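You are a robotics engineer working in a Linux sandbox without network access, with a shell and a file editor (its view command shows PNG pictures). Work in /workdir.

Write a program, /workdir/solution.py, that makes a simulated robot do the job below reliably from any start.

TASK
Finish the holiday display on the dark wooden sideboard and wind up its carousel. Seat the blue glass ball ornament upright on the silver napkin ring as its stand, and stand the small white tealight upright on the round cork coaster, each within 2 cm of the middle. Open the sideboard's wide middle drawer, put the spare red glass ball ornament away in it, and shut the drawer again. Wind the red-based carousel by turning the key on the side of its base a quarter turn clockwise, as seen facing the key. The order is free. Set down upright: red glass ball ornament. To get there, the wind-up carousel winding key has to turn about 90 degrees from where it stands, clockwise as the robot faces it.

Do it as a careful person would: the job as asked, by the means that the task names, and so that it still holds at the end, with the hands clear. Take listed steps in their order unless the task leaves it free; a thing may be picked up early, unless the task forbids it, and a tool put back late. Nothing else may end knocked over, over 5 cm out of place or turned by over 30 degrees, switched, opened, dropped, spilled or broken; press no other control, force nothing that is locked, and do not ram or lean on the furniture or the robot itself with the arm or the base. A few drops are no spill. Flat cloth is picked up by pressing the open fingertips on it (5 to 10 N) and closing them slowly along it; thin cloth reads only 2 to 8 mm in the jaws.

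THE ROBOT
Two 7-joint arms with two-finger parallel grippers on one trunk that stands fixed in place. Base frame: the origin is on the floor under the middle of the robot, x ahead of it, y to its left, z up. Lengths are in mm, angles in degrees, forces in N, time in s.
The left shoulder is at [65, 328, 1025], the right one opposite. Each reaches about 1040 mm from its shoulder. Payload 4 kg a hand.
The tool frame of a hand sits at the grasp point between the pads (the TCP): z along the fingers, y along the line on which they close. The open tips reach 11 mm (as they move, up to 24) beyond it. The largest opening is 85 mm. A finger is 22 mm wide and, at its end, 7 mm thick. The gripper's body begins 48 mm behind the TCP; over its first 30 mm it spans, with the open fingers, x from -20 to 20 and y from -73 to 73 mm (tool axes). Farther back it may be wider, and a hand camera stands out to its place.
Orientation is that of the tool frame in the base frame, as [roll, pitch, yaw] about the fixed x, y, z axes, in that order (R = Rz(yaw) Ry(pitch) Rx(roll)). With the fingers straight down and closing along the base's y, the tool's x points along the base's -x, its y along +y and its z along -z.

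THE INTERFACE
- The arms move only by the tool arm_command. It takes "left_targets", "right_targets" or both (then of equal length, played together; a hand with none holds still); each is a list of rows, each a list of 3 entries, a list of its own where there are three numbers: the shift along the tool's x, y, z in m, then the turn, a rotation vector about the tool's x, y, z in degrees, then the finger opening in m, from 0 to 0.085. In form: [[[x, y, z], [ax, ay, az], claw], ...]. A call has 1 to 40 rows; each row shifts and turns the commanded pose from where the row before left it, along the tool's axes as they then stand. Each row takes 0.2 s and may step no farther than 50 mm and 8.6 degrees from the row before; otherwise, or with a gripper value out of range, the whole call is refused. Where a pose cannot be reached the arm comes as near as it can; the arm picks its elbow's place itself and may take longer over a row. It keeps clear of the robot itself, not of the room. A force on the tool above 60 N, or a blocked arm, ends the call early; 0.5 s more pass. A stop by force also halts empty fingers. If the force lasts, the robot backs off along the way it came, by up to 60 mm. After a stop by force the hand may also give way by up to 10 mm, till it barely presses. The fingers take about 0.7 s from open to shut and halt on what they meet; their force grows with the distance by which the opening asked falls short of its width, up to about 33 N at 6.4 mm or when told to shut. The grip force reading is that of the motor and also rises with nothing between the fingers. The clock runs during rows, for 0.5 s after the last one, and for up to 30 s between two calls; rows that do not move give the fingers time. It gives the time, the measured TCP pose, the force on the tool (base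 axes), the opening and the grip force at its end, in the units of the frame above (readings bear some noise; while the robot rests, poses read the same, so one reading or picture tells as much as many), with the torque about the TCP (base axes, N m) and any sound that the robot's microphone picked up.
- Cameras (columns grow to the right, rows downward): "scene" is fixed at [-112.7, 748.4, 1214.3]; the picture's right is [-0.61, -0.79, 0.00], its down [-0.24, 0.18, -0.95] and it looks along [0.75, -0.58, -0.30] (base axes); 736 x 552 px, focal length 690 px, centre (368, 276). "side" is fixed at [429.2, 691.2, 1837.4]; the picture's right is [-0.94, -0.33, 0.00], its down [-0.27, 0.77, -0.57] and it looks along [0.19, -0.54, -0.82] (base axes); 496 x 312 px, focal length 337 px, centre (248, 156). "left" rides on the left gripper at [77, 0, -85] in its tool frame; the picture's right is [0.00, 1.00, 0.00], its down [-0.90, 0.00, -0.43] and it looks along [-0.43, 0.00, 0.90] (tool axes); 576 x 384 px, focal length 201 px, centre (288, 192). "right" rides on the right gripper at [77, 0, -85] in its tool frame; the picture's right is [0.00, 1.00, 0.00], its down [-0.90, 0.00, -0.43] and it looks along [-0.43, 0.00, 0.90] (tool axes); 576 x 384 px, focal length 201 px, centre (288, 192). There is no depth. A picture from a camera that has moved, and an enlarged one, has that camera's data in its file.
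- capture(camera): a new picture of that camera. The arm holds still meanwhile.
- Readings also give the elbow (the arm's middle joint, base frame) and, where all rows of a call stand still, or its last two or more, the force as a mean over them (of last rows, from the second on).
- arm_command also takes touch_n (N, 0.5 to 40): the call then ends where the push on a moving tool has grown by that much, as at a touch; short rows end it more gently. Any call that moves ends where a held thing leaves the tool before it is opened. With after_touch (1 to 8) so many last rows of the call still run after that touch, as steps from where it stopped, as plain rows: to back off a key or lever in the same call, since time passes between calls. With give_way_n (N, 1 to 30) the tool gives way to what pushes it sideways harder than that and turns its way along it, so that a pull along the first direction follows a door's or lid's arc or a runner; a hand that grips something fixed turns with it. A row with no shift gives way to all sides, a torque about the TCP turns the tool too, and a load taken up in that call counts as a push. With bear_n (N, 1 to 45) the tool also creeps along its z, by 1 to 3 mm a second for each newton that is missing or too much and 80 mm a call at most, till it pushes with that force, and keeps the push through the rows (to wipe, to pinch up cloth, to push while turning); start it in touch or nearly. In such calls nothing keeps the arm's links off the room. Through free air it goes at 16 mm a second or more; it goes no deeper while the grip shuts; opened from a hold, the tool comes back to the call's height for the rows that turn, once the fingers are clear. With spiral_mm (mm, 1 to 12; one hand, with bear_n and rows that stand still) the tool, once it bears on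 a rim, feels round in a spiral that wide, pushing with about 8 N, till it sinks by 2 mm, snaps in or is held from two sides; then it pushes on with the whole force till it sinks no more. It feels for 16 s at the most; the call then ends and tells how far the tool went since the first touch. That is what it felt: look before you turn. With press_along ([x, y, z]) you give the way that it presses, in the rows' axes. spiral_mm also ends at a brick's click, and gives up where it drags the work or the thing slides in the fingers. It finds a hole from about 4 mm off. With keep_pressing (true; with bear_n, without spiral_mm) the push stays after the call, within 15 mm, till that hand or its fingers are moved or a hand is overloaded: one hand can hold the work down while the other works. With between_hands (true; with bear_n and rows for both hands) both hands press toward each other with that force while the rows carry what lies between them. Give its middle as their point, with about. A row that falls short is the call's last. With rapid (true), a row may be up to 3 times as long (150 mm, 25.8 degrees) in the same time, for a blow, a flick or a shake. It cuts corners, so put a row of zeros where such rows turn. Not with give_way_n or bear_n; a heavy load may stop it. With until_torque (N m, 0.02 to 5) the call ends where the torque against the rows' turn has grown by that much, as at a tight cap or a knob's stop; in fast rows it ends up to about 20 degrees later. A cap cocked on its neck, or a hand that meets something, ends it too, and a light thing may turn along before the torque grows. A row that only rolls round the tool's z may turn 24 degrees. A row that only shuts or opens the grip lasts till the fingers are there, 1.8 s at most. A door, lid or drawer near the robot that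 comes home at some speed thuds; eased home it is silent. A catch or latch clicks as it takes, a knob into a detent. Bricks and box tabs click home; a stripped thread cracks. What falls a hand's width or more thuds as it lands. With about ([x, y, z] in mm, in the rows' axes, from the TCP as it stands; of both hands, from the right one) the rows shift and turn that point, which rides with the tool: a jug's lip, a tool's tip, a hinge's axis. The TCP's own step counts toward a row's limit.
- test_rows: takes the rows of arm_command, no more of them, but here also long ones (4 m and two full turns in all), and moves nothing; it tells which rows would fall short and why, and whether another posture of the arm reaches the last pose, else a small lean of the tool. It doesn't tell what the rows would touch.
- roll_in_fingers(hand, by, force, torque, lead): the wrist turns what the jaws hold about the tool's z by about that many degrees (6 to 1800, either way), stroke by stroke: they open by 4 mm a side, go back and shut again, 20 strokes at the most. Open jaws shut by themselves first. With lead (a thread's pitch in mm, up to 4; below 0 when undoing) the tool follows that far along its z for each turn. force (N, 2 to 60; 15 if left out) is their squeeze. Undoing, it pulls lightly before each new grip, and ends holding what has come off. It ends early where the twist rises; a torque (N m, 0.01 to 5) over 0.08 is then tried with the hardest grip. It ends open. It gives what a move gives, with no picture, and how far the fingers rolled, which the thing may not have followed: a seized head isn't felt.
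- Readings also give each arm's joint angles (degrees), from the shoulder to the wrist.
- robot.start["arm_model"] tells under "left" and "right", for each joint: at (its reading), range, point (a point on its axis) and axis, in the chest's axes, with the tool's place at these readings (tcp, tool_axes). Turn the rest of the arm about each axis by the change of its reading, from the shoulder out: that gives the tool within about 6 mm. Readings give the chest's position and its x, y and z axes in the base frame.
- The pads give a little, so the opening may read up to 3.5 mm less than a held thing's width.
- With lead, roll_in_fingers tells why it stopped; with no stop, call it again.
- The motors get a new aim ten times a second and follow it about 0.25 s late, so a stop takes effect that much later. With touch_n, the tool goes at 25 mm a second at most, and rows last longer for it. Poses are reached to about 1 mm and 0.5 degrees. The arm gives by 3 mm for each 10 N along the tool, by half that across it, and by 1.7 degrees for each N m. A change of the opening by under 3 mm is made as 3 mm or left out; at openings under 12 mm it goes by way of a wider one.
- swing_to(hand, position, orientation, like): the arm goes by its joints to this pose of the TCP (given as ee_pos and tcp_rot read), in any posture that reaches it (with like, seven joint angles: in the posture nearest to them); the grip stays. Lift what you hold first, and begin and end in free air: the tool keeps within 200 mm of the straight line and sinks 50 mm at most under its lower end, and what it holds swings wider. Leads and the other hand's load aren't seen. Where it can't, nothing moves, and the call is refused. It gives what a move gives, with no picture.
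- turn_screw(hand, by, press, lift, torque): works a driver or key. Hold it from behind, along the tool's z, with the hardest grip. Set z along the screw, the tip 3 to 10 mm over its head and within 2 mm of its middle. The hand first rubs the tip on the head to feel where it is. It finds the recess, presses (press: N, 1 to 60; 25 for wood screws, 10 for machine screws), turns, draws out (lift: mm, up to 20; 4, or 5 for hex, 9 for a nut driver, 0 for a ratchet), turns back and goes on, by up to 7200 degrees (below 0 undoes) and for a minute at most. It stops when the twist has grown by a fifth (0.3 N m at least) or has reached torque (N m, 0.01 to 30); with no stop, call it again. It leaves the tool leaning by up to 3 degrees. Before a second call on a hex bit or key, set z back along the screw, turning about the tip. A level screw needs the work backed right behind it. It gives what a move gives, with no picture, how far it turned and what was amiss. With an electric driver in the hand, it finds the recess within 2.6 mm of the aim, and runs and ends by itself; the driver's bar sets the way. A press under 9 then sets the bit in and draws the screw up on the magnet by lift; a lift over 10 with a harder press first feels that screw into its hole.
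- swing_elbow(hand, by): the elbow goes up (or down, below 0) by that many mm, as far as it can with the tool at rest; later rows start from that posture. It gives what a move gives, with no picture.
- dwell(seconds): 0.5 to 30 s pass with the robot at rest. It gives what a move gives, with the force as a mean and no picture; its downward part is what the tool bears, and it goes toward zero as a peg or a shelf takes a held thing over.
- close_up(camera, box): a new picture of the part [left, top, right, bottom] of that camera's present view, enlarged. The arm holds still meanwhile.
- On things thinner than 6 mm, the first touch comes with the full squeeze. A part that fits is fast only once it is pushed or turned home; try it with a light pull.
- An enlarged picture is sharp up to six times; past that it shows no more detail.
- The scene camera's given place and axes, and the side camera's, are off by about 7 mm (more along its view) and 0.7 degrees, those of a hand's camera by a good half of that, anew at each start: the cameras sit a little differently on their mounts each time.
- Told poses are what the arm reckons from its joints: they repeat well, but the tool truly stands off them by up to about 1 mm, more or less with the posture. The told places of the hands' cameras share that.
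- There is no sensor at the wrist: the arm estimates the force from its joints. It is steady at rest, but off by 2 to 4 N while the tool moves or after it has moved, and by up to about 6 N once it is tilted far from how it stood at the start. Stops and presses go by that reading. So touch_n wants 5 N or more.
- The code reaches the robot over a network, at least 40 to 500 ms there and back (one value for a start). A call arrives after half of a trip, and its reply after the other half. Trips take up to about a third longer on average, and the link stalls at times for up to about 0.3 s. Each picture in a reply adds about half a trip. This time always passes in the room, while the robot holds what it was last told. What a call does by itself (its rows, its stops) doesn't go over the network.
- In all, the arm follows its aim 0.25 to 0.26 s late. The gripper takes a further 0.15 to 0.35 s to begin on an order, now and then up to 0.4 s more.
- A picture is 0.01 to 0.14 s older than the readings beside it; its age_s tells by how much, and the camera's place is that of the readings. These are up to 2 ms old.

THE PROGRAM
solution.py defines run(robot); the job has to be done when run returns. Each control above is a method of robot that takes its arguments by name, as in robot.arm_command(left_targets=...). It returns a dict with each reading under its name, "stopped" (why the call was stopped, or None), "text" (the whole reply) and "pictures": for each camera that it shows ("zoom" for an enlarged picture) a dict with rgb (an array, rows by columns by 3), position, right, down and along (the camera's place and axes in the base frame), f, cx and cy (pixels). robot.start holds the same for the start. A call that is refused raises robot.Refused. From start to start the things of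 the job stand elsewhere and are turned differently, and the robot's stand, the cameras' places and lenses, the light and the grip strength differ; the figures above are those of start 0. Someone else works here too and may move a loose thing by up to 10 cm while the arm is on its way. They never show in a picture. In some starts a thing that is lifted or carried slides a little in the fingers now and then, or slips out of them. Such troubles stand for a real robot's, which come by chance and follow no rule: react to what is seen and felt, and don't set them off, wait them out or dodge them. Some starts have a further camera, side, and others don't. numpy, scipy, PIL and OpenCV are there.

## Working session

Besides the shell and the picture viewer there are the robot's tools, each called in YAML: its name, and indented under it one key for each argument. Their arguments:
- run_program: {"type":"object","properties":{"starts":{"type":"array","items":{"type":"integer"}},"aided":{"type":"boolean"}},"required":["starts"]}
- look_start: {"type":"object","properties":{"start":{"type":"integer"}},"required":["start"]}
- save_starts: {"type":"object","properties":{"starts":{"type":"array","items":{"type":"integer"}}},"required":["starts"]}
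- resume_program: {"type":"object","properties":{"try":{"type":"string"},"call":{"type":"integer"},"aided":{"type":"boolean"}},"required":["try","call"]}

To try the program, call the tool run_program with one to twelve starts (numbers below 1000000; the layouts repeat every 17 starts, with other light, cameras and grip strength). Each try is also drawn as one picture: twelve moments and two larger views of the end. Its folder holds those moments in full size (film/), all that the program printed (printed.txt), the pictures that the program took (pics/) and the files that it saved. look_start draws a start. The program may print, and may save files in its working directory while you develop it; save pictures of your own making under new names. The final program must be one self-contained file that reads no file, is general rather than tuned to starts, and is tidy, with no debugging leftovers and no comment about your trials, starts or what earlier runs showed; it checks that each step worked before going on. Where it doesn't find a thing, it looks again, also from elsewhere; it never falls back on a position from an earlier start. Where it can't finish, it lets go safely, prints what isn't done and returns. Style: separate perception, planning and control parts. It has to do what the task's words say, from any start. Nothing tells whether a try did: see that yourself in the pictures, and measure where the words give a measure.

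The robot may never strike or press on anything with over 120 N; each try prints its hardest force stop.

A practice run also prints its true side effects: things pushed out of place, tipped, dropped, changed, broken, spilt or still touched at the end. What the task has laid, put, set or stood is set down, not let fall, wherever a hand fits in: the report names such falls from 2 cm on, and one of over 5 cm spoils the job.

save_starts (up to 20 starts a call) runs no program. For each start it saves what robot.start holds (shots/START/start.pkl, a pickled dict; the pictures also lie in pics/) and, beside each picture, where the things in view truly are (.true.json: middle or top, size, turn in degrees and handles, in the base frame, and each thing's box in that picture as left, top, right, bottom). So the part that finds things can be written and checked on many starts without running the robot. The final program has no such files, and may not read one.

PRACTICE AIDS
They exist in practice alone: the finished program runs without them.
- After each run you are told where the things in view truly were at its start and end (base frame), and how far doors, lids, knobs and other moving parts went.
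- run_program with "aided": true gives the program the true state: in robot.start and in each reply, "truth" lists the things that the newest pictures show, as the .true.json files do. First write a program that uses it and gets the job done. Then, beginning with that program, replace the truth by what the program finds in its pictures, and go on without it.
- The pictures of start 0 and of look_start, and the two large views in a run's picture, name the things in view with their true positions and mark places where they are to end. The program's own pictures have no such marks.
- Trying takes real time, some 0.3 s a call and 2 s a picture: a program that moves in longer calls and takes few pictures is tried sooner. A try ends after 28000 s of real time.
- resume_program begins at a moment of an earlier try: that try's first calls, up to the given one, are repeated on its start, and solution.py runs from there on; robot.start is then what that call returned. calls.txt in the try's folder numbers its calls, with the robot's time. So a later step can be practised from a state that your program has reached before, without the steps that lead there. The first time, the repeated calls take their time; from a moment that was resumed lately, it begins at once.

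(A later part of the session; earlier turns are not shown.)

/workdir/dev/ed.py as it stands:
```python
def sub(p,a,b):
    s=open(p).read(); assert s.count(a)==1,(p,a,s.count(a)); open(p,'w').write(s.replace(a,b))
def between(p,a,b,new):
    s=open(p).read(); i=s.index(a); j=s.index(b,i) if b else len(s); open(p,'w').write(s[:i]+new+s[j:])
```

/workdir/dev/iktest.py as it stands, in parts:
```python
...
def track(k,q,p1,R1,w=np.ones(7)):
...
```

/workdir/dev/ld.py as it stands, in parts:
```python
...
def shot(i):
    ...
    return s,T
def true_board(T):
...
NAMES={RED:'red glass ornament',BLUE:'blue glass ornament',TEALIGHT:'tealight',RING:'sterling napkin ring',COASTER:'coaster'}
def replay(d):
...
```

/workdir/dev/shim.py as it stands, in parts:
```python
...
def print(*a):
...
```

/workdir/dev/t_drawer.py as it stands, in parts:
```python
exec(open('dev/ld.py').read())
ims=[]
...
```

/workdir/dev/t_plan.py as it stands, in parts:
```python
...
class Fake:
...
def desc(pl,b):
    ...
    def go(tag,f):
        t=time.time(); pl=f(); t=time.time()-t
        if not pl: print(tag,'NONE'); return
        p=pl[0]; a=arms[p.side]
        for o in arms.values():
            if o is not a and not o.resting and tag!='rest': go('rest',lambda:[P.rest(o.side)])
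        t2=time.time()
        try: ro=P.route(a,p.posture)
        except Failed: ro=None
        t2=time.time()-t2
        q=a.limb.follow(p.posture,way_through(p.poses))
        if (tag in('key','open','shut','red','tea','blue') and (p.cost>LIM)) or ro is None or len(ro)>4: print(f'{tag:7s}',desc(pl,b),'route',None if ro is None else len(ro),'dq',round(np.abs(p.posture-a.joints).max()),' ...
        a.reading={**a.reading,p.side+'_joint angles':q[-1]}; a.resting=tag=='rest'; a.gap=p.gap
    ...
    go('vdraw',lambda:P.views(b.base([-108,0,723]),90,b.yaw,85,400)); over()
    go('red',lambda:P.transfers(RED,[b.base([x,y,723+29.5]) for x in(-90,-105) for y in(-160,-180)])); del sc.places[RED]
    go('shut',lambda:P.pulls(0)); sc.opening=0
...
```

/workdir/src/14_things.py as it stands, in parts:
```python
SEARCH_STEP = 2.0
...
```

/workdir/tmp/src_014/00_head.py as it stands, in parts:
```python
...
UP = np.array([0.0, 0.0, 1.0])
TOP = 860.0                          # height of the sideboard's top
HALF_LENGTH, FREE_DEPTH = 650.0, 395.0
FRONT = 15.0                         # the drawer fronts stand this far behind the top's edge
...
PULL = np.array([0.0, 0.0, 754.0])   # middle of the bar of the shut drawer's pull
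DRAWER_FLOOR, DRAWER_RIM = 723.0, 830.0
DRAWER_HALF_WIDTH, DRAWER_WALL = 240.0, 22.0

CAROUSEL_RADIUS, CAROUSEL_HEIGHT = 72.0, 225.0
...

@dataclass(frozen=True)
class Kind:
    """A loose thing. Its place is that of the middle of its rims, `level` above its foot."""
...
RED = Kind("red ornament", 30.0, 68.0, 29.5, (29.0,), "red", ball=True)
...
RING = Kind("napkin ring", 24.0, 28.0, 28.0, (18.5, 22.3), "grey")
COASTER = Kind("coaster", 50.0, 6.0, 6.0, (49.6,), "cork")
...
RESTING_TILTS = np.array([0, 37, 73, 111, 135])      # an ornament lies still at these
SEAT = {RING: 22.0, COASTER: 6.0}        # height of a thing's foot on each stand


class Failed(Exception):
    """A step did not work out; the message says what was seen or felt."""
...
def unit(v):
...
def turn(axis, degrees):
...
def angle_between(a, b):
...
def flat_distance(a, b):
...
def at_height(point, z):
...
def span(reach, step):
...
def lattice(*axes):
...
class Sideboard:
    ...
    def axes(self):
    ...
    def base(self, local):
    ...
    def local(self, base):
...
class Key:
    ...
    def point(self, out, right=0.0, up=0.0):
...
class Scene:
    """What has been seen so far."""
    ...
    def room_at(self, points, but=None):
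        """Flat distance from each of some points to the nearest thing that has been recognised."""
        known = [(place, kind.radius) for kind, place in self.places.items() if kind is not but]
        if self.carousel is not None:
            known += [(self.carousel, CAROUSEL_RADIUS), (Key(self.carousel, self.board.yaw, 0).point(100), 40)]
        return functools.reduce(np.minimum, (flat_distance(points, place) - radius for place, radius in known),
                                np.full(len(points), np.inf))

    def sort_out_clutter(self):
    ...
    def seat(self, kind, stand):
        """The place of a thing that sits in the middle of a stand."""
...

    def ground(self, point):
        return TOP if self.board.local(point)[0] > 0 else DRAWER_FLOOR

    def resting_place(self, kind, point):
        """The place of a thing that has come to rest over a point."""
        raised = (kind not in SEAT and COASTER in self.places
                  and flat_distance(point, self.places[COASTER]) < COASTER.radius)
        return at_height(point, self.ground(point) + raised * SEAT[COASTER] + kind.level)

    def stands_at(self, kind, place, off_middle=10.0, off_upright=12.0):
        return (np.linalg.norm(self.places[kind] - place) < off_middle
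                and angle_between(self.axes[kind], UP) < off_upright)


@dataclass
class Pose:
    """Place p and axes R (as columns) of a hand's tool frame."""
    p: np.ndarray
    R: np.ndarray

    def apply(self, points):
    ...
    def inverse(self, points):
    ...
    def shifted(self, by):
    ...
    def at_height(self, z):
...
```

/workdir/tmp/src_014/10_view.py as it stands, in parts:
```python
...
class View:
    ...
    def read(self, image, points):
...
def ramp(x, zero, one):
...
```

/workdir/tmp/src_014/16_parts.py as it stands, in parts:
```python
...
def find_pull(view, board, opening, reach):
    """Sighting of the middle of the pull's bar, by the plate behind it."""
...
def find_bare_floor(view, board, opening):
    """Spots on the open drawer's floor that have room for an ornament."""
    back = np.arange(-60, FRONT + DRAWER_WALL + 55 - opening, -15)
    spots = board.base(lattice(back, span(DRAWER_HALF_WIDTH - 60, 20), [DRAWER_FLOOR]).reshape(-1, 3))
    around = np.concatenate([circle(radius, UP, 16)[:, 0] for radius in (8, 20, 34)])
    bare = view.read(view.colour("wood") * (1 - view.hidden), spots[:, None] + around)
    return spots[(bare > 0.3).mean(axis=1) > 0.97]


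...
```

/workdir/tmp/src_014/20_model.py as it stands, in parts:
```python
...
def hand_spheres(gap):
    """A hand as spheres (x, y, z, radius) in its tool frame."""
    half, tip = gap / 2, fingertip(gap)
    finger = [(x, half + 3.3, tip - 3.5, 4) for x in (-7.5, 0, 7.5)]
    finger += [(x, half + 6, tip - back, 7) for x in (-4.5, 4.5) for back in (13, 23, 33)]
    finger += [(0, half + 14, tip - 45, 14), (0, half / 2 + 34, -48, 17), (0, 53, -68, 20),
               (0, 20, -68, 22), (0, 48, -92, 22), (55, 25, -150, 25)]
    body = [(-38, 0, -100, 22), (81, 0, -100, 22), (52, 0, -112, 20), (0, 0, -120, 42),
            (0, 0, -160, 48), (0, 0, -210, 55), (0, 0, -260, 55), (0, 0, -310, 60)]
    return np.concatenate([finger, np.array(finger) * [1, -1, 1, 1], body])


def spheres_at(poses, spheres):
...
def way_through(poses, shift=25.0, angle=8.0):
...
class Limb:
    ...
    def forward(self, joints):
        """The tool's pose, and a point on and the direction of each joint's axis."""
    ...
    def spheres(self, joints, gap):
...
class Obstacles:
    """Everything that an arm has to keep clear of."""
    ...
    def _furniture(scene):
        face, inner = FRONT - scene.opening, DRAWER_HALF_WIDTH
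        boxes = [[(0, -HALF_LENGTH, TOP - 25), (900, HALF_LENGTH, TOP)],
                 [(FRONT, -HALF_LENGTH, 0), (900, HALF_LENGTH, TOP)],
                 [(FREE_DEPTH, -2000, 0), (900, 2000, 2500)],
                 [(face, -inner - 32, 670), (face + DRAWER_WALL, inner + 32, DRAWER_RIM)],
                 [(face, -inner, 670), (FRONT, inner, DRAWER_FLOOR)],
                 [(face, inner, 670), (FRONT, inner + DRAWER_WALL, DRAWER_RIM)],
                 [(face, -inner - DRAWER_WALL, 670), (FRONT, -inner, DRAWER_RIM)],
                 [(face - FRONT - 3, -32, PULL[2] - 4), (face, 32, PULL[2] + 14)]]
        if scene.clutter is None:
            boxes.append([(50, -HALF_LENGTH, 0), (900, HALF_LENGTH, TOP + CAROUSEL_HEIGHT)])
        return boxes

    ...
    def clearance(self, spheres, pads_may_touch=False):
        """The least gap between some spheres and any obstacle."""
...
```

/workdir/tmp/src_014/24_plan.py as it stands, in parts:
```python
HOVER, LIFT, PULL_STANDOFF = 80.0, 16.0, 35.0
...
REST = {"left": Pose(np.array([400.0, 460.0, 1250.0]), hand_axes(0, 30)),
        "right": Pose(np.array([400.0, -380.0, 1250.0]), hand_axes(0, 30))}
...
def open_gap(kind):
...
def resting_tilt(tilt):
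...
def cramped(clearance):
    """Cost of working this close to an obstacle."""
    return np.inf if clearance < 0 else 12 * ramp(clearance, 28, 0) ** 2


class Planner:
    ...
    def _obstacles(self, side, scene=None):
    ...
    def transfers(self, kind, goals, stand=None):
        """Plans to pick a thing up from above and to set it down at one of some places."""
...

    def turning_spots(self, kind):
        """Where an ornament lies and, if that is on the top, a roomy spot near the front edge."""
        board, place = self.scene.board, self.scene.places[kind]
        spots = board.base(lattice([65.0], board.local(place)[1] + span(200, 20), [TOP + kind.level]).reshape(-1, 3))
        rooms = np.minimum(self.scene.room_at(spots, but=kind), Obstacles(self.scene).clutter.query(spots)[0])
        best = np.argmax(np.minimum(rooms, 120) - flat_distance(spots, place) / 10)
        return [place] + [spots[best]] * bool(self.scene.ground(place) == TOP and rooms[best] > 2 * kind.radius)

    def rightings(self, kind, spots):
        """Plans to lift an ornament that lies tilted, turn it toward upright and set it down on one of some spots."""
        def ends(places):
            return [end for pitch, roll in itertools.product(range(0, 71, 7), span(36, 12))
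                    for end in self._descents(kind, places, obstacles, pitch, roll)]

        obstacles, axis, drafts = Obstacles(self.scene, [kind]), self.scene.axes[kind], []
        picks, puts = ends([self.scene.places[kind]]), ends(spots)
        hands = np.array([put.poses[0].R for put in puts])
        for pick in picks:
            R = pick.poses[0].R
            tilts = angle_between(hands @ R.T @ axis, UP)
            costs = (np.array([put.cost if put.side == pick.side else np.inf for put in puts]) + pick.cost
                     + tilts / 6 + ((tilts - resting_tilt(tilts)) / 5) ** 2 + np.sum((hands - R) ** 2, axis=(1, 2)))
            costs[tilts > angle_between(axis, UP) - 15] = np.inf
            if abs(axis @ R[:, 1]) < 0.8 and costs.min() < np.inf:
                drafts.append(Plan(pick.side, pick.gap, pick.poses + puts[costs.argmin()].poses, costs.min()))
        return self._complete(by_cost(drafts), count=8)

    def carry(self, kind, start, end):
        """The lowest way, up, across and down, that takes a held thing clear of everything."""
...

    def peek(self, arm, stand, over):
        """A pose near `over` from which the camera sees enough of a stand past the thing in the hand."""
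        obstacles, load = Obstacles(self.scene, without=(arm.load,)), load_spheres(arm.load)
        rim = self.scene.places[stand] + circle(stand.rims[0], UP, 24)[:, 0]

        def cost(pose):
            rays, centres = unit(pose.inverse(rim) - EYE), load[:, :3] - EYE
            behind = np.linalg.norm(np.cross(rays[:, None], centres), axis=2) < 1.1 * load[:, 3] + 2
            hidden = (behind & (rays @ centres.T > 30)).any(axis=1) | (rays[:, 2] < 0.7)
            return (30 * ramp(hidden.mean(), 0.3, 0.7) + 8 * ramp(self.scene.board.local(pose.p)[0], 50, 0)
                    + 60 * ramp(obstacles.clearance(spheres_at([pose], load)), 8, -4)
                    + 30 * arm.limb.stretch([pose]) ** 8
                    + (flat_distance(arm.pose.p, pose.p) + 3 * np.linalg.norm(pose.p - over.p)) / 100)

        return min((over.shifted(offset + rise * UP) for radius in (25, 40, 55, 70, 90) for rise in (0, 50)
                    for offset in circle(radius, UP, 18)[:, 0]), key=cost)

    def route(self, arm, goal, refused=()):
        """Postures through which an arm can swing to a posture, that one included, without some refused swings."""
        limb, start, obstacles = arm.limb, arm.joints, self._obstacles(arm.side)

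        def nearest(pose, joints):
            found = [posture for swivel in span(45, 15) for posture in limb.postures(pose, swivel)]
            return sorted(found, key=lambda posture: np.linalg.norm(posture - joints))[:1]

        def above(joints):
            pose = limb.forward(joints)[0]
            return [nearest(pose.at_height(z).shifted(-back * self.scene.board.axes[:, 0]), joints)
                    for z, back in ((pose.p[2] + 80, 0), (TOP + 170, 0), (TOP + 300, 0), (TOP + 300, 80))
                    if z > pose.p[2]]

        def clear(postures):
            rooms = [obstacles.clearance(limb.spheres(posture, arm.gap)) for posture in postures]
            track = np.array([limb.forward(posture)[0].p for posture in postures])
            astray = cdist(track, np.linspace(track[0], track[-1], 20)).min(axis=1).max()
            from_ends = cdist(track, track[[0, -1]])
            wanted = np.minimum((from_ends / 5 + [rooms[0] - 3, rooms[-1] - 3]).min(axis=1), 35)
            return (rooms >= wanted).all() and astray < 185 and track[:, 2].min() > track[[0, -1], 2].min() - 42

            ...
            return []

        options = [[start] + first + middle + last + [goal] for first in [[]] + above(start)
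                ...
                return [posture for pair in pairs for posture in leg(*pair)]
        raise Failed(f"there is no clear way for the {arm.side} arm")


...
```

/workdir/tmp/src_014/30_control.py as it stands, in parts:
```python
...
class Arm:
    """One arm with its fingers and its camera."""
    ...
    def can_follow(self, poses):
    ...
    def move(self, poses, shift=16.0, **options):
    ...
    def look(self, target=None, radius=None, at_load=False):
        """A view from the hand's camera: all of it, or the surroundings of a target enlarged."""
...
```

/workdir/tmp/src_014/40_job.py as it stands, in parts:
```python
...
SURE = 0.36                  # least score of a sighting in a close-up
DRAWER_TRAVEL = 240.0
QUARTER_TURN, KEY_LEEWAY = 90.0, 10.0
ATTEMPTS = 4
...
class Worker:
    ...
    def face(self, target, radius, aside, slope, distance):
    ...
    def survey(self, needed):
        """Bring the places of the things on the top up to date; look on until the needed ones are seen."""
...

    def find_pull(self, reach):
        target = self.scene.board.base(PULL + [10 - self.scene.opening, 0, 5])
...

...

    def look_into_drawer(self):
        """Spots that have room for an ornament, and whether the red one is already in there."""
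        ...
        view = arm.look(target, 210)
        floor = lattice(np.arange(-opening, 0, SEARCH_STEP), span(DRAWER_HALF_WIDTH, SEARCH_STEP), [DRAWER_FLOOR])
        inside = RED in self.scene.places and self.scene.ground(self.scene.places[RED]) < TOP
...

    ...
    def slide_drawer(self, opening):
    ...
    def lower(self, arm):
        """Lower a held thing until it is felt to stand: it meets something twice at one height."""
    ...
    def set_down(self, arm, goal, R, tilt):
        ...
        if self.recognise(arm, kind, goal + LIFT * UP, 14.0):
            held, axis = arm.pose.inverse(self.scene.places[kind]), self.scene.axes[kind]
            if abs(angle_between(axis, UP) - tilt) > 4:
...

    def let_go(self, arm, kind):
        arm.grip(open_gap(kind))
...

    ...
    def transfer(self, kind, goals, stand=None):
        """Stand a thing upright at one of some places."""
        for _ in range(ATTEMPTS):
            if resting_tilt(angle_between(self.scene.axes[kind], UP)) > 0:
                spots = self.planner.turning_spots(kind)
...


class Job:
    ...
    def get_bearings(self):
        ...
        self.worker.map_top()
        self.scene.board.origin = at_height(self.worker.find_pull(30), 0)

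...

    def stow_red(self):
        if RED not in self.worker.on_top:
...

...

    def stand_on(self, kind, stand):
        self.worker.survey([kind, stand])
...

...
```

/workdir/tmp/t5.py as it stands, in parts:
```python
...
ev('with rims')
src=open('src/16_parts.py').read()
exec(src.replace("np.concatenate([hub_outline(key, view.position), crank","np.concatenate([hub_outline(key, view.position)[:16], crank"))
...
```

View /workdir/tmp/a.png

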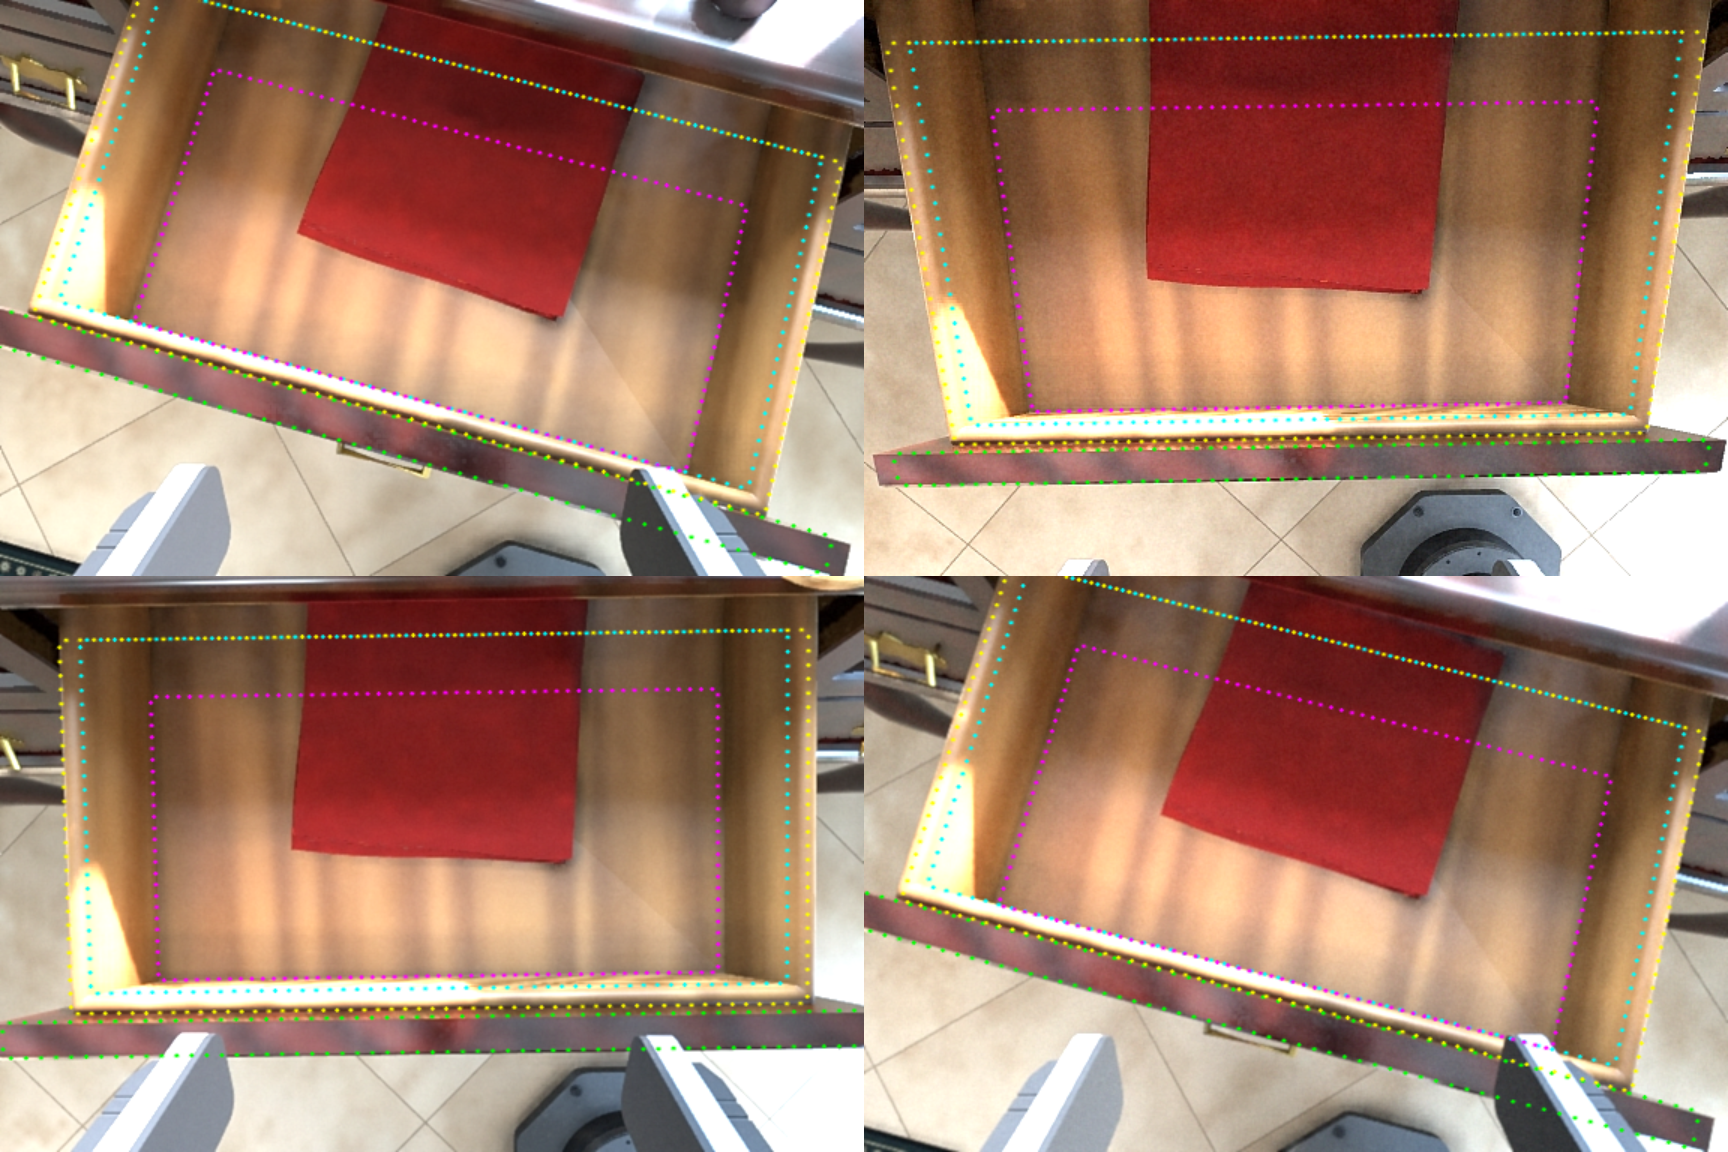

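```bash
cd /workdir && rm -rf tmp/src_015a && cp -r src tmp/src_015a && cat > tmp/e1.py <<'E'
exec(open('dev/ed.py').read())
H,P,M,L,J='src/00_head.py','src/16_parts.py','src/20_model.py','src/24_plan.py','src/40_job.py'
sub(H,'''DRAWER_FLOOR, DRAWER_RIM = 723.0, 830.0
DRAWER_HALF_WIDTH, DRAWER_WALL = 240.0, 22.0
''','''DRAWER_FACE = np.array([(FRONT, -248, 670), (FRONT + 19, 248, 829)])
DRAWER_FLOOR, DRAWER_RIM, DRAWER_WALL = 723.0, 801.0, 12.0
DRAWER_FRONT, DRAWER_HALF_WIDTH = 46.0, 205.0        # bounds of the room inside it
''')
sub(H,'''    def ground(self, point):
        return TOP if self.board.local(point)[0] > 0 else DRAWER_FLOOR
''','''    def ground(self, point):
        """Height of the top or of the drawer's floor, whichever is under a point."""
        return TOP if self.board.local(point)[0] > 0 and point[2] >= TOP else DRAWER_FLOOR
''')
sub(P,'''    back = np.arange(-60, FRONT + DRAWER_WALL + 55 - opening, -15)
    spots = board.base(lattice(back, span(DRAWER_HALF_WIDTH - 60, 20), [DRAWER_FLOOR]).reshape(-1, 3))
''','''    back = np.arange(-60, DRAWER_FRONT + 42 - opening, -10)
    spots = board.base(lattice(back, span(DRAWER_HALF_WIDTH - 45, 10), [DRAWER_FLOOR]).reshape(-1, 3))
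''')
between(M,'''        face, inner = FRONT - scene.opening''','''        if scene.clutter is None:
            boxes''','''        inner, outer, foot = DRAWER_HALF_WIDTH, DRAWER_HALF_WIDTH + DRAWER_WALL, DRAWER_FACE[0, 2]
        drawer = [DRAWER_FACE, [PULL - (3, 32, 4), PULL + (FRONT, 32, 14)],
                  [(FRONT, -outer, foot), (FREE_DEPTH, outer, DRAWER_FLOOR)],
                  [(FRONT, -outer, foot), (DRAWER_FRONT, outer, DRAWER_RIM)],
                  [(FRONT, inner, foot), (FREE_DEPTH, outer, DRAWER_RIM)],
                  [(FRONT, -outer, foot), (FREE_DEPTH, -inner, DRAWER_RIM)]]
        boxes = [[(0, -HALF_LENGTH, TOP - 25), (900, HALF_LENGTH, TOP)],
                 [(FRONT, -HALF_LENGTH, 0), (900, HALF_LENGTH, TOP)],
                 [(FREE_DEPTH, -2000, 0), (900, 2000, 2500)],
                 *(np.array(drawer) - [scene.opening, 0, 0])]
''')
sub(M,'''    finger += [(0, half + 14, tip - 45, 14), (0, half / 2 + 34, -48, 17), (0, 53, -68, 20),
               (0, 20, -68, 22), (0, 48, -92, 22), (55, 25, -150, 25)]
''','''    finger += [sphere for x in (-1, 1) for sphere in
               ((5 * x, half + 15, tip - 45, 13), (9 * x, half / 2 + 40, -52, 13), (9 * x, 60, -70, 14))]
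    finger += [(0, 48, -68, 20), (0, 20, -68, 22), (0, 48, -92, 22), (55, 25, -150, 25)]
''')
sub(L,'return np.inf if clearance < 0 else 12 * ramp(clearance, 28, 0) ** 2','return np.inf if clearance < 2 else 12 * ramp(clearance, 28, 0) ** 2')
sub(L,'''            from_ends = cdist(track, track[[0, -1]])
            wanted = np.minimum((from_ends / 5 + [rooms[0] - 3, rooms[-1] - 3]).min(axis=1), 35)
''','''            wanted = np.minimum((cdist(track, ends) / 5 + end_rooms - 3).min(axis=1), 35)
''')
sub(L,'''        limb, start, obstacles = arm.limb, arm.joints, self._obstacles(arm.side)
''','''        limb, start, obstacles = arm.limb, arm.joints, self._obstacles(arm.side)
        ends = [limb.forward(posture)[0].p for posture in (start, goal)]
        end_rooms = [obstacles.clearance(limb.spheres(posture, arm.gap)) for posture in (start, goal)]
''')
E
python3 tmp/e1.py && sed -i 's/for x in(-90,-105) for y in(-160,-180)/for x in(-90,-100,-110) for y in(-150,-140,140,150)/' dev/t_plan.py && time python3 dev/t_plan.py 7 0 1 2 3 4 5 6 7 8 9 10 11 12 13 14 15 16; grep -h -A12 "bare" runs/013_start201/log.txt | head -40; cat dev/t_hit.py
```

```text
== 0 [685. 375.   0.]
== 1 [685. 275.   0.]
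open    r c0.6 [ 21  76 -85][ 21  76 -85] q[ 68  57   0  91 122  57 -68] route None dq 81 q6min 48 0.6+0.7s
== 2 [735. 275.   0.]
== 3 [685. 375.   0.]
== 4 [635. 275.   0.]
open    r c0.5 [ 10  75 -87][ 10  75 -87] q[ 76  60   0  82 100  64 -54] route None dq 89 q6min 54 0.6+0.7s
shut    r c1.6 [ 10  75 -87][ 10  75 -87] q[ 91  59   0  86  89  73 -56] route None dq 106 q6min 51 0.6+1.0s
== 5 [685. 275.   0.]
open    r c0.6 [ 21  76 -85][ 21  76 -85] q[ 68  57   0  91 122  57 -68] route None dq 81 q6min 48 0.6+0.7s
== 6 [635. 325.   0.]
== 7 [735. 275.   0.]
== 8 [635. 325.   0.]
tea     l c8.8 [ 0 55  0][-10  55   0] q[  24   58   55   74 -102   32   70] route 1 dq 85 q6min 30 0.7+0.1s
== 9 [ 750. -219.    0.]
== 10 [685. 375.   0.]
== 11 [735. 275.   0.]
== 12 [685. 275.   0.]
open    r c0.6 [ 21  76 -85][ 21  76 -85] q[ 68  57   0  91 122  57 -68] route None dq 81 q6min 48 0.6+0.7s
== 13 [635. 325.   0.]
== 14 [635. 325.   0.]
== 15 [685. 275.   0.]
open    r c0.6 [ 21  76 -85][ 21  76 -85] q[ 68  57   0  91 122  57 -68] route None dq 81 q6min 48 0.6+0.7s
== 16 [685. 275.   0.]
open    r c0.6 [ 21  76 -85][ 21  76 -85] q[ 68  57   0  91 122  57 -68] route None dq 81 q6min 48 0.6+0.7s
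   #19 bare 46
   #20 sight red ornament [557.7 391.8 752.5] s0.17 err[-232.3   62.8] tilt 0 foot 860.0
   #21 sight red ornament [548.9 259.2 752.5] s0.14 err[-241.1  -69.8] tilt 0 foot 860.0
   #22 sight red ornament [609.1 258.  752.5] s0.10 err[-180.9  -71. ] tilt 0 foot 860.0
  127 r swing dq 0 p[ 608.5  132.4 1109.8] q[ 48  35   0  56  22  59 -39] F[-1.2  3.3 -1.1] g84.9/0.0  
   #23 sight red ornament [791.1 329.3 889.5] s0.75 err[1.1 0.3] tilt 0 foot 860.0
     cap 2
   #24 sight blue ornament [838.3 109.8 889.5] s0.77 err[ 0.3 -0.2] tilt 0 foot 860.0
     cap 4
   #25 sight coaster [719.7  87.3 866. ] s0.75 err[-0.3  0.3] tilt 0 foot 860.0
   #26 sight napkin ring [846.7  18.9 888. ] s0.73 err[-0.3 -0.1] tilt 0 foot 860.0
   #27 sight tealight [682.4 211.9 875. ] s0.71 err[0.4 0.9] tilt 0 foot 860.0
 PLAN transfers [('l', 4.6), ('l', 4.6), ('l', 4.7), ('l', 4.7)] [ 45.5  54.2 -70.7] [ 12.3  69.6 -70.7]
from ld import *
import re
for s in (301,302,303,308,315):
    d=f'runs/014_start{s}'; S=pickle.load(open(d+'/log.pkl','rb')); st,T=shot(s%17); b=true_board(T); n=0; op=0; seen=set()
    for l in open(d+'/log.txt'):
        m=re.match(r'   #(\d+)',l)
        if m:
            n=int(m.group(1)); t=S['views'][n-1]['truth'].get('lowboy middle drawer'); op=t['now'] if t else op
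        if "'touch_n': 8" in l and 'stopped' in l:
            p=np.array(re.search(r' p\[([^]]*)\]',l).group(1).split(),float); e=S['views'][n-1]; P=Pose(p,e['pose'][1])
            sc=Scene(b,clutter=np.zeros((0,3)),opening=op); ob=Obstacles(sc); H=hand_spheres(77); sp=spheres_at([P],H)
            g=np.array([[ob._from_boxes(b.local(x[None,:3]),bx[None])[0]-x[3] for bx in ob.boxes] for x in sp])
            red=e['truth'][NAMES[RED]]
            k=tuple((p/6).round())
            if k in seen: continue
            seen.add(k)
            o=np.argsort(g.min(1))[:3]
            print(s,'#',n,'op',op,'tcp',b.local(p).round(),'ball',b.local(red['centre']).round(),red['tilt'],'x',(b.axes.T@P.R[:,0]*100).round(),'z',(b.axes.T@P.R[:,2]*100).round(),re.search(r'F\[[^]]*\]',l).group(0),'\n    ',[(H[i].round().tolist(),int(g[i].argmin()),round(g[i].min())) for i in o])
real	2m6.771s
user	2m6.769s
sys	0m0.064s
```

```bash
cd /workdir && cat > tmp/e2.py <<'E'
exec(open('dev/ed.py').read())
L='src/24_plan.py'
between(L,'        def clear(postures):','        raise Failed(f"there is no clear way','''        def room_along(postures):
            """The least clearance on a swing, but for what it cannot help near the route's two ends."""
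            rooms = np.array([obstacles.clearance(limb.spheres(posture, arm.gap)) for posture in postures])
            track = np.array([limb.forward(posture)[0].p for posture in postures])
            astray = cdist(track, np.linspace(track[0], track[-1], 20)).min(axis=1).max()
            if astray > 185 or track[:, 2].min() < track[[0, -1], 2].min() - 42:
                return -np.inf
            return rooms[rooms < (cdist(track, ends) / 5 + end_rooms - 3).min(axis=1)].min(initial=np.inf)

        @functools.cache
        def room(first, second):
            if any(np.abs(np.r_[first, second] - swing).max() < 8 for swing in refused):
                return -np.inf
            return room_along(np.linspace(first, second, 4 + int(np.abs(np.subtract(first, second)).max() / 4)))

        def leg(first, second, wanted):
            """One swing or, where that bulges too far, two shorter ones."""
            if room(first, second) >= wanted:
                return [second]
            middle = np.mean([first, second], axis=0)
            a, b, halfway = (limb.forward(posture)[0] for posture in (first, second, middle))
            for between in map(tuple, [middle] + nearest(Pose((a.p + b.p) / 2, halfway.R), middle)):
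                if room(first, between) >= wanted and room(between, second) >= wanted:
                    return [between, second]
            return []

        options = [[start] + first + middle + last + [goal] for first in [[]] + above(start)
                   for middle in ([], nearest(REST[arm.side], np.zeros(7))) for last in [[]] + above(goal)]
        options.sort(key=lambda stops: sum(25 + np.abs(np.diff(stops, axis=0)).max(axis=1)))
        for wanted, stops in itertools.product((35, 25, 15), options):
            pairs = list(itertools.pairwise(map(tuple, stops)))
            if all(leg(*pair, wanted) for pair in pairs):
                self.wanted = wanted
                return [np.array(posture) for pair in pairs for posture in leg(*pair, wanted)]
''')
E
python3 tmp/e2.py && sed -i "s/or ro is None or len(ro)>4: print(f'{tag:7s}'/or ro is None or len(ro)>4 or P.wanted<35: print(P.wanted,f'{tag:7s}'/" dev/t_plan.py && time python3 dev/t_plan.py 7 0 1 2 4 6 9
```

```text
== 0 [685. 375.   0.]
== 1 [685. 275.   0.]
25 open    r c0.6 [ 21  76 -85][ 21  76 -85] q[ 68  57   0  91 122  57 -68] route 2 dq 81 q6min 48 0.6+0.6s
== 2 [735. 275.   0.]
== 4 [635. 275.   0.]
25 open    r c0.5 [ 10  75 -87][ 10  75 -87] q[ 76  60   0  82 100  64 -54] route 2 dq 89 q6min 54 0.5+0.6s
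25 shut    r c1.6 [ 10  75 -87][ 10  75 -87] q[ 91  59   0  86  89  73 -56] route 1 dq 106 q6min 51 0.5+0.9s
== 6 [635. 325.   0.]
== 9 [ 750. -219.    0.]
real	0m44.574s
user	0m44.700s
sys	0m0.040s
```

```bash
cd /workdir && cat > tmp/e3.py <<'E'
exec(open('dev/ed.py').read())
H,P,M,L,J='src/00_head.py','src/16_parts.py','src/20_model.py','src/24_plan.py','src/40_job.py'
sub(L,"                self.wanted = wanted\n","")
between(H,'    def resting_place(self','@dataclass\nclass Pose','''    def resting_place(self, kind, point):
        """The place of a thing that has come to rest over a point."""
        def over(stand, reach):
            return kind not in SEAT and stand in self.places and flat_distance(point, self.places[stand]) < reach

        if kind.ball and over(RING, kind.radius + 5):
            return self.seat(kind, RING)
        return at_height(point, self.ground(point) + over(COASTER, COASTER.radius) * SEAT[COASTER] + kind.level)

    def tilt(self, kind):
        return angle_between(self.axes[kind], UP)

    def stands_at(self, kind, place):
        return np.linalg.norm(self.places[kind] - place) < OFF_MIDDLE and self.tilt(kind) < OFF_UPRIGHT


''')
sub(H,'''SEAT = {RING: 22.0, COASTER: 6.0}        # height of a thing's foot on each stand
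''','''SEAT = {RING: 22.0, COASTER: 6.0}        # height of a thing's foot on each stand
OFF_MIDDLE, OFF_UPRIGHT = 10.0, 12.0     # the most by which a thing may end beside its place, and tilted
''')
sub(L,'''    def peek(self, arm, stand, over):''','''    def settlings(self, arm, goal, tilt):
        """Poses that put a held thing on a place, as it is seen to sit in the fingers; those that also
        bring it back to a tilt come first."""
        kind = arm.load
        obstacles, hand = Obstacles(self.scene, without=(kind,)), hand_spheres(open_gap(kind))
        held, off = arm.pose.inverse(self.scene.places[kind]), self.scene.tilt(kind) - tilt
        for share in (1.0, 0.5) if 4 < abs(off) < 30 else ():
            R = turn(unit(np.cross(self.scene.axes[kind], UP)), share * np.clip(off, -15, 15)) @ arm.pose.R
            pose = Pose(goal - R @ held, R)
            if obstacles.clearance(spheres_at(way_through([pose, pose.shifted(HOVER * UP)]), hand)) > 0:
                yield pose
        yield Pose(goal - arm.pose.R @ held, arm.pose.R)

    def peek(self, arm, stand, over):''')
between(J,'''            held, axis = arm.pose.inverse(self.scene.places[kind])''','    def let_go','''            pose = next((aim for aim in self.planner.settlings(arm, goal, tilt)
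                         if arm.can_follow([aim.shifted(LIFT * UP)])), pose)
            arm.move([pose.shifted(LIFT * UP)])
        self.lower(arm)
        sunk = arm.pose.p[2] < pose.p[2] - 14
        self.scene.places[kind] = at_height(goal, self.scene.ground(goal) + kind.level) if sunk else goal

''')
sub(J,"resting_tilt(angle_between(self.scene.axes[kind], UP)) > 0","resting_tilt(self.scene.tilt(kind)) > 0")
sub(L,"costs[tilts > angle_between(axis, UP) - 15]","costs[tilts > self.scene.tilt(kind) - 15]")
between(J,'    def find_pull(self, reach):','    def look_into_drawer','''    def find_pull(self):
        target = self.scene.board.base(PULL + [10 - self.scene.opening, 0, 5])
        for aside, reach in ((0, 25), (-35, 50), (35, 100)):
            view = self.face(target, 35 + reach, aside, 38, 185 + reach).look(target, 45 + reach)
            seen = find_pull(view, self.scene.board, self.scene.opening, reach)
            if seen.score > SURE:
                return seen.place
        raise Failed("the drawer's pull was not found")

    def measure_opening(self):
        self.scene.opening = -self.scene.board.local(self.find_pull())[0]
        return self.scene.opening

''')
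sub(J,"self.worker.find_pull(30)","self.worker.find_pull()")
sub(J,"floor = lattice(np.arange(-opening, 0, SEARCH_STEP), span(DRAWER_HALF_WIDTH, SEARCH_STEP), [DRAWER_FLOOR])",
"floor = lattice(np.arange(DRAWER_FRONT - opening, 30, SEARCH_STEP),\n                        span(DRAWER_HALF_WIDTH, SEARCH_STEP), [DRAWER_FLOOR])")
between(J,'    def stow_red(self):','    def stand_on(self','''    def open_drawer(self):
        if self.scene.opening < SHUT or self.worker.measure_opening() < OPEN_ENOUGH:
            self.worker.slide_drawer(DRAWER_TRAVEL)
            if self.worker.measure_opening() < OPEN_ENOUGH:
                raise Failed("the drawer did not open far enough")

    def stow_red(self):
        if RED not in self.worker.on_top:
            return
        self.open_drawer()
        spots, inside = self.worker.look_into_drawer()
        if not inside:
            self.worker.survey([RED])
        if not inside or self.scene.tilt(RED) > OFF_UPRIGHT:
            self.worker.transfer(RED, self.worker.planner.drawer_places(RED, spots))
        self.worker.on_top.remove(RED)
        del self.scene.places[RED]

    def shut_drawer(self):
        if self.worker.measure_opening() > SHUT:
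            self.worker.slide_drawer(0)
            if self.worker.measure_opening() > SHUT:
                raise Failed(f"the drawer stands {self.scene.opening:.0f} mm open")

''')
sub(J,"DRAWER_TRAVEL = 240.0\n","DRAWER_TRAVEL, OPEN_ENOUGH, SHUT = 240.0, 210.0, 4.0\n")
sub(L,'''    def turning_spots(self, kind):''','''    def drawer_places(self, kind, spots):
        """Places for a thing over some spots in the open drawer: away from its walls and from the top's
        edge, and not far to carry."""
        if not len(spots):
            raise Failed("no room was seen in the drawer")
        x, y, _ = self.scene.board.local(spots).T
        room = np.min([-x, x - DRAWER_FRONT + self.scene.opening, DRAWER_HALF_WIDTH - np.abs(y)], axis=0)
        places = []
        for spot in spots[np.argsort(flat_distance(spots, self.scene.places[kind]) / 20 - room)]:
            if all(flat_distance(spot, place) > 18 for place in places):
                places.append(spot + kind.level * UP)
        return places[:8]

    def turning_spots(self, kind):''')
E
python3 tmp/e3.py && sed -i "s/ or P.wanted<35: print(P.wanted,/: print(/" dev/t_plan.py && cat > dev/t_red.py <<'E'
exec(open('dev/t_plan.py').read().split('LIM=')[0].replace('from ld import *',open('dev/ld.py').read()))
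for d in sys.argv[1:]:
    S=replay(d); i=int(d.split('start')[1])%17; s,T=shot(i); b=true_board(T)
    e=next(e for e in S['views'] if 'look_into_drawer' in e['by'] and 'recognise' not in e['by'])
    op=e['truth']['lowboy middle drawer']['now']
    spots=find_bare_floor(e['view'],b,op)
    r=Fake(s); arms={h:Arm(r,h) for h in('left','right')}
    sc=Scene(b,opening=op); P=Planner(sc,arms)
    sc.places={k:at_height(T[n]['centre'],TOP+k.level) for k,n in NAMES.items()}; sc.carousel=b.base([135,-495,TOP]); sc.clutter=S['clutter']; sc.sort_out_clutter()
    pl=P.drawer_places(RED,spots); t=time.time(); plans=P.transfers(RED,pl); t=time.time()-t
    p=plans[0]; ob=Obstacles(sc,[RED]); H=hand_spheres(77)
    print(i,len(spots),b.local(np.array(pl))[:,:2].round().astype(int).tolist()); 
    print('    ',desc(plans,b),'pick',b.local(p.poses[1].p)[:2].round(),'put',b.local(p.poses[4].p)[:2].round(),'room %.0f %.0f'%tuple(ob.clearance(spheres_at(way_through(p.poses[k:k+2],20),H),True) for k in(0,3)),f'{t:.1f}s')
E
python3 dev/t_red.py runs/013_* runs/012_start{27,29,30,31,32,33}
```

```text
14 94 [[-80, -130], [-100, -130], [-110, 130], [-120, -130], [-70, 140], [-90, 140], [-60, -140], [-130, 100]]
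     l c2.3 [50 40  0][50 40  0] q[   3   52  -28   57 -116  -70   90] pick [155.   4.] put [-70. 140.] room 29 26 1.5s
15 116 [[-80, -130], [-100, -130], [-120, -120], [-120, 130], [-120, -140], [-60, -130], [-90, 140], [-130, 110]]
     l c3.0 [-10  40   0][-40  40   0] q[  27   62   51   46  122  -48 -157] pick [ 212. -110.] put [ -60. -130.] room 36 25 1.5s
16 114 [[-80, -130], [-100, -130], [-120, -130], [-120, 130], [-60, -130], [-100, 140], [-60, -150], [-80, -150]]
     l c2.9 [-10  40   0][-40  40   0] q[  26   61   51   47  121  -48 -155] pick [211. -97.] put [ -60. -130.] room 36 25 1.5s
0 119 [[-90, -130], [-110, -130], [-70, -140], [-120, 130], [-130, -140], [-130, -120], [-70, 140], [-90, 140]]
     l c1.7 [-30  40   0][-50  40   0] q[ 14  51  28  60 -57  47  59] pick [ 160. -168.] put [ -70. -140.] room 34 26 1.5s
1 117 [[-80, -130], [-100, -130], [-120, -130], [-120, 130], [-70, 140], [-90, 140], [-60, -140], [-130, 110]]
     l c2.4 [10 40  0][50 40  0] q[   3   54  -27   53 -128  -47  130] pick [189. -57.] put [-70. 140.] room 36 26 1.6s
2 115 [[-80, -130], [-100, -130], [-120, -130], [-120, 130], [-130, -110], [-60, -140], [-70, 140], [-90, 140]]
     l c4.2 [-20  50   0][-70  50   0] q[ 19  62  25  41 -46  34  32] pick [ 210. -162.] put [ -80. -130.] room 31 23 1.5s
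3 114 [[-90, -130], [-110, -130], [-120, 130], [-70, -140], [-70, 140], [-90, 140], [-130, -120], [-130, -140]]
     l c2.0 [-20  40   0][-50  40   0] q[  5  53  27  54 -54  48  53] pick [190. -47.] put [ -70. -140.] room 36 26 1.5s
4 113 [[-80, -130], [-100, -130], [-120, -130], [-120, 130], [-130, -110], [-60, -140], [-70, 140], [-130, 110]]
     l c3.6 [-20  45   0][-40  45   0] q[  38   61   52   52  114  -42 -148] pick [ 234. -241.] put [ -60. -140.] room 22 22 1.5s
5 115 [[-80, -130], [-100, -130], [-120, 130], [-120, -130], [-100, 140], [-130, 110], [-60, 140], [-60, -140]]
     l c8.3 [50 45  0][40 45  0] q[   7   62  -25   38 -113  -73   97] pick [171.  54.] put [-60. 140.] room 12 21 1.5s
6 85 [[-100, -130], [-120, -130], [-120, 130], [-70, -140], [-70, 140], [-90, 140], [-130, 110], [-90, -150]]
     l c2.0 [-30  40   0][-50  40   0] q[  5  52  28  58 -60  53  67] pick [212. -20.] put [ -70. -140.] room 34 26 1.5s
7 118 [[-80, -130], [-100, -130], [-120, 130], [-120, -130], [-70, 140], [-90, 140], [-130, 110], [-130, -110]]
     l c3.9 [50 45  0][50 45  0] q[  15   58    0   43 -135  -64  100] pick [109.  52.] put [-70. 140.] room 21 24 1.5s
9 111 [[-120, -130], [-110, 130], [-70, -140], [-90, -140], [-70, 140], [-90, 140], [-130, 110], [-130, 130]]
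     r c2.4 [60 35  0][50 35  0] q[ 11  47  30  65 -47  46  45] pick [117. -16.] put [-70. 140.] room 27 25 1.7s
10 115 [[-90, -130], [-110, -130], [-120, 120], [-70, 140], [-70, -140], [-90, 140], [-110, 140], [-130, -120]]
     l c1.5 [-30  40   0][-50  40   0] q[  3  40  34  83 -70  54  90] pick [50.  2.] put [ -70. -140.] room 36 26 1.5s
12 116 [[-80, -130], [-100, -130], [-120, -130], [-120, 130], [-70, 140], [-90, 140], [-60, -140], [-130, 110]]
     l c2.2 [20 40  0][50 40  0] q[   4   52  -28   56 -121  -53  116] pick [166. -40.] put [-70. 140.] room 36 26 1.5s
13 85 [[-80, -130], [-100, -130], [-120, 130], [-120, -130], [-70, 140], [-90, 140], [-60, -140], [-130, 110]]
     l c2.3 [10 40  0][50 40  0] q[ -15   43  -32   77 -123  -35  129] pick [173.  20.] put [-70. 140.] room 25 26 1.5s
14 87 [[-80, -130], [-100, -130], [-120, 130], [-120, -130], [-90, 140], [-60, -130], [-60, 140], [-130, 110]]
     l c2.8 [40 40  0][40 40  0] q[  -1   48  -30   66 -115  -61   95] pick [155.   4.] put [-60. 140.] room 25 21 1.6s
15 115 [[-80, -130], [-100, -130], [-120, -120], [-120, 130], [-120, -140], [-60, -130], [-80, 140], [-100, 140]]
     l c3.0 [-10  40   0][-40  40   0] q[  27   62   51   46  122  -48 -157] pick [ 212. -110.] put [ -60. -130.] room 36 25 1.5s
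16 111 [[-80, -130], [-100, -130], [-120, -130], [-120, 130], [-70, 140], [-60, -140], [-90, 140], [-130, 110]]
     l c2.6 [ 0 45  0][50 45  0] q[  3  55 -27  54  53  37 -44] pick [211. -97.] put [-70. 140.] room 34 24 1.5s
```

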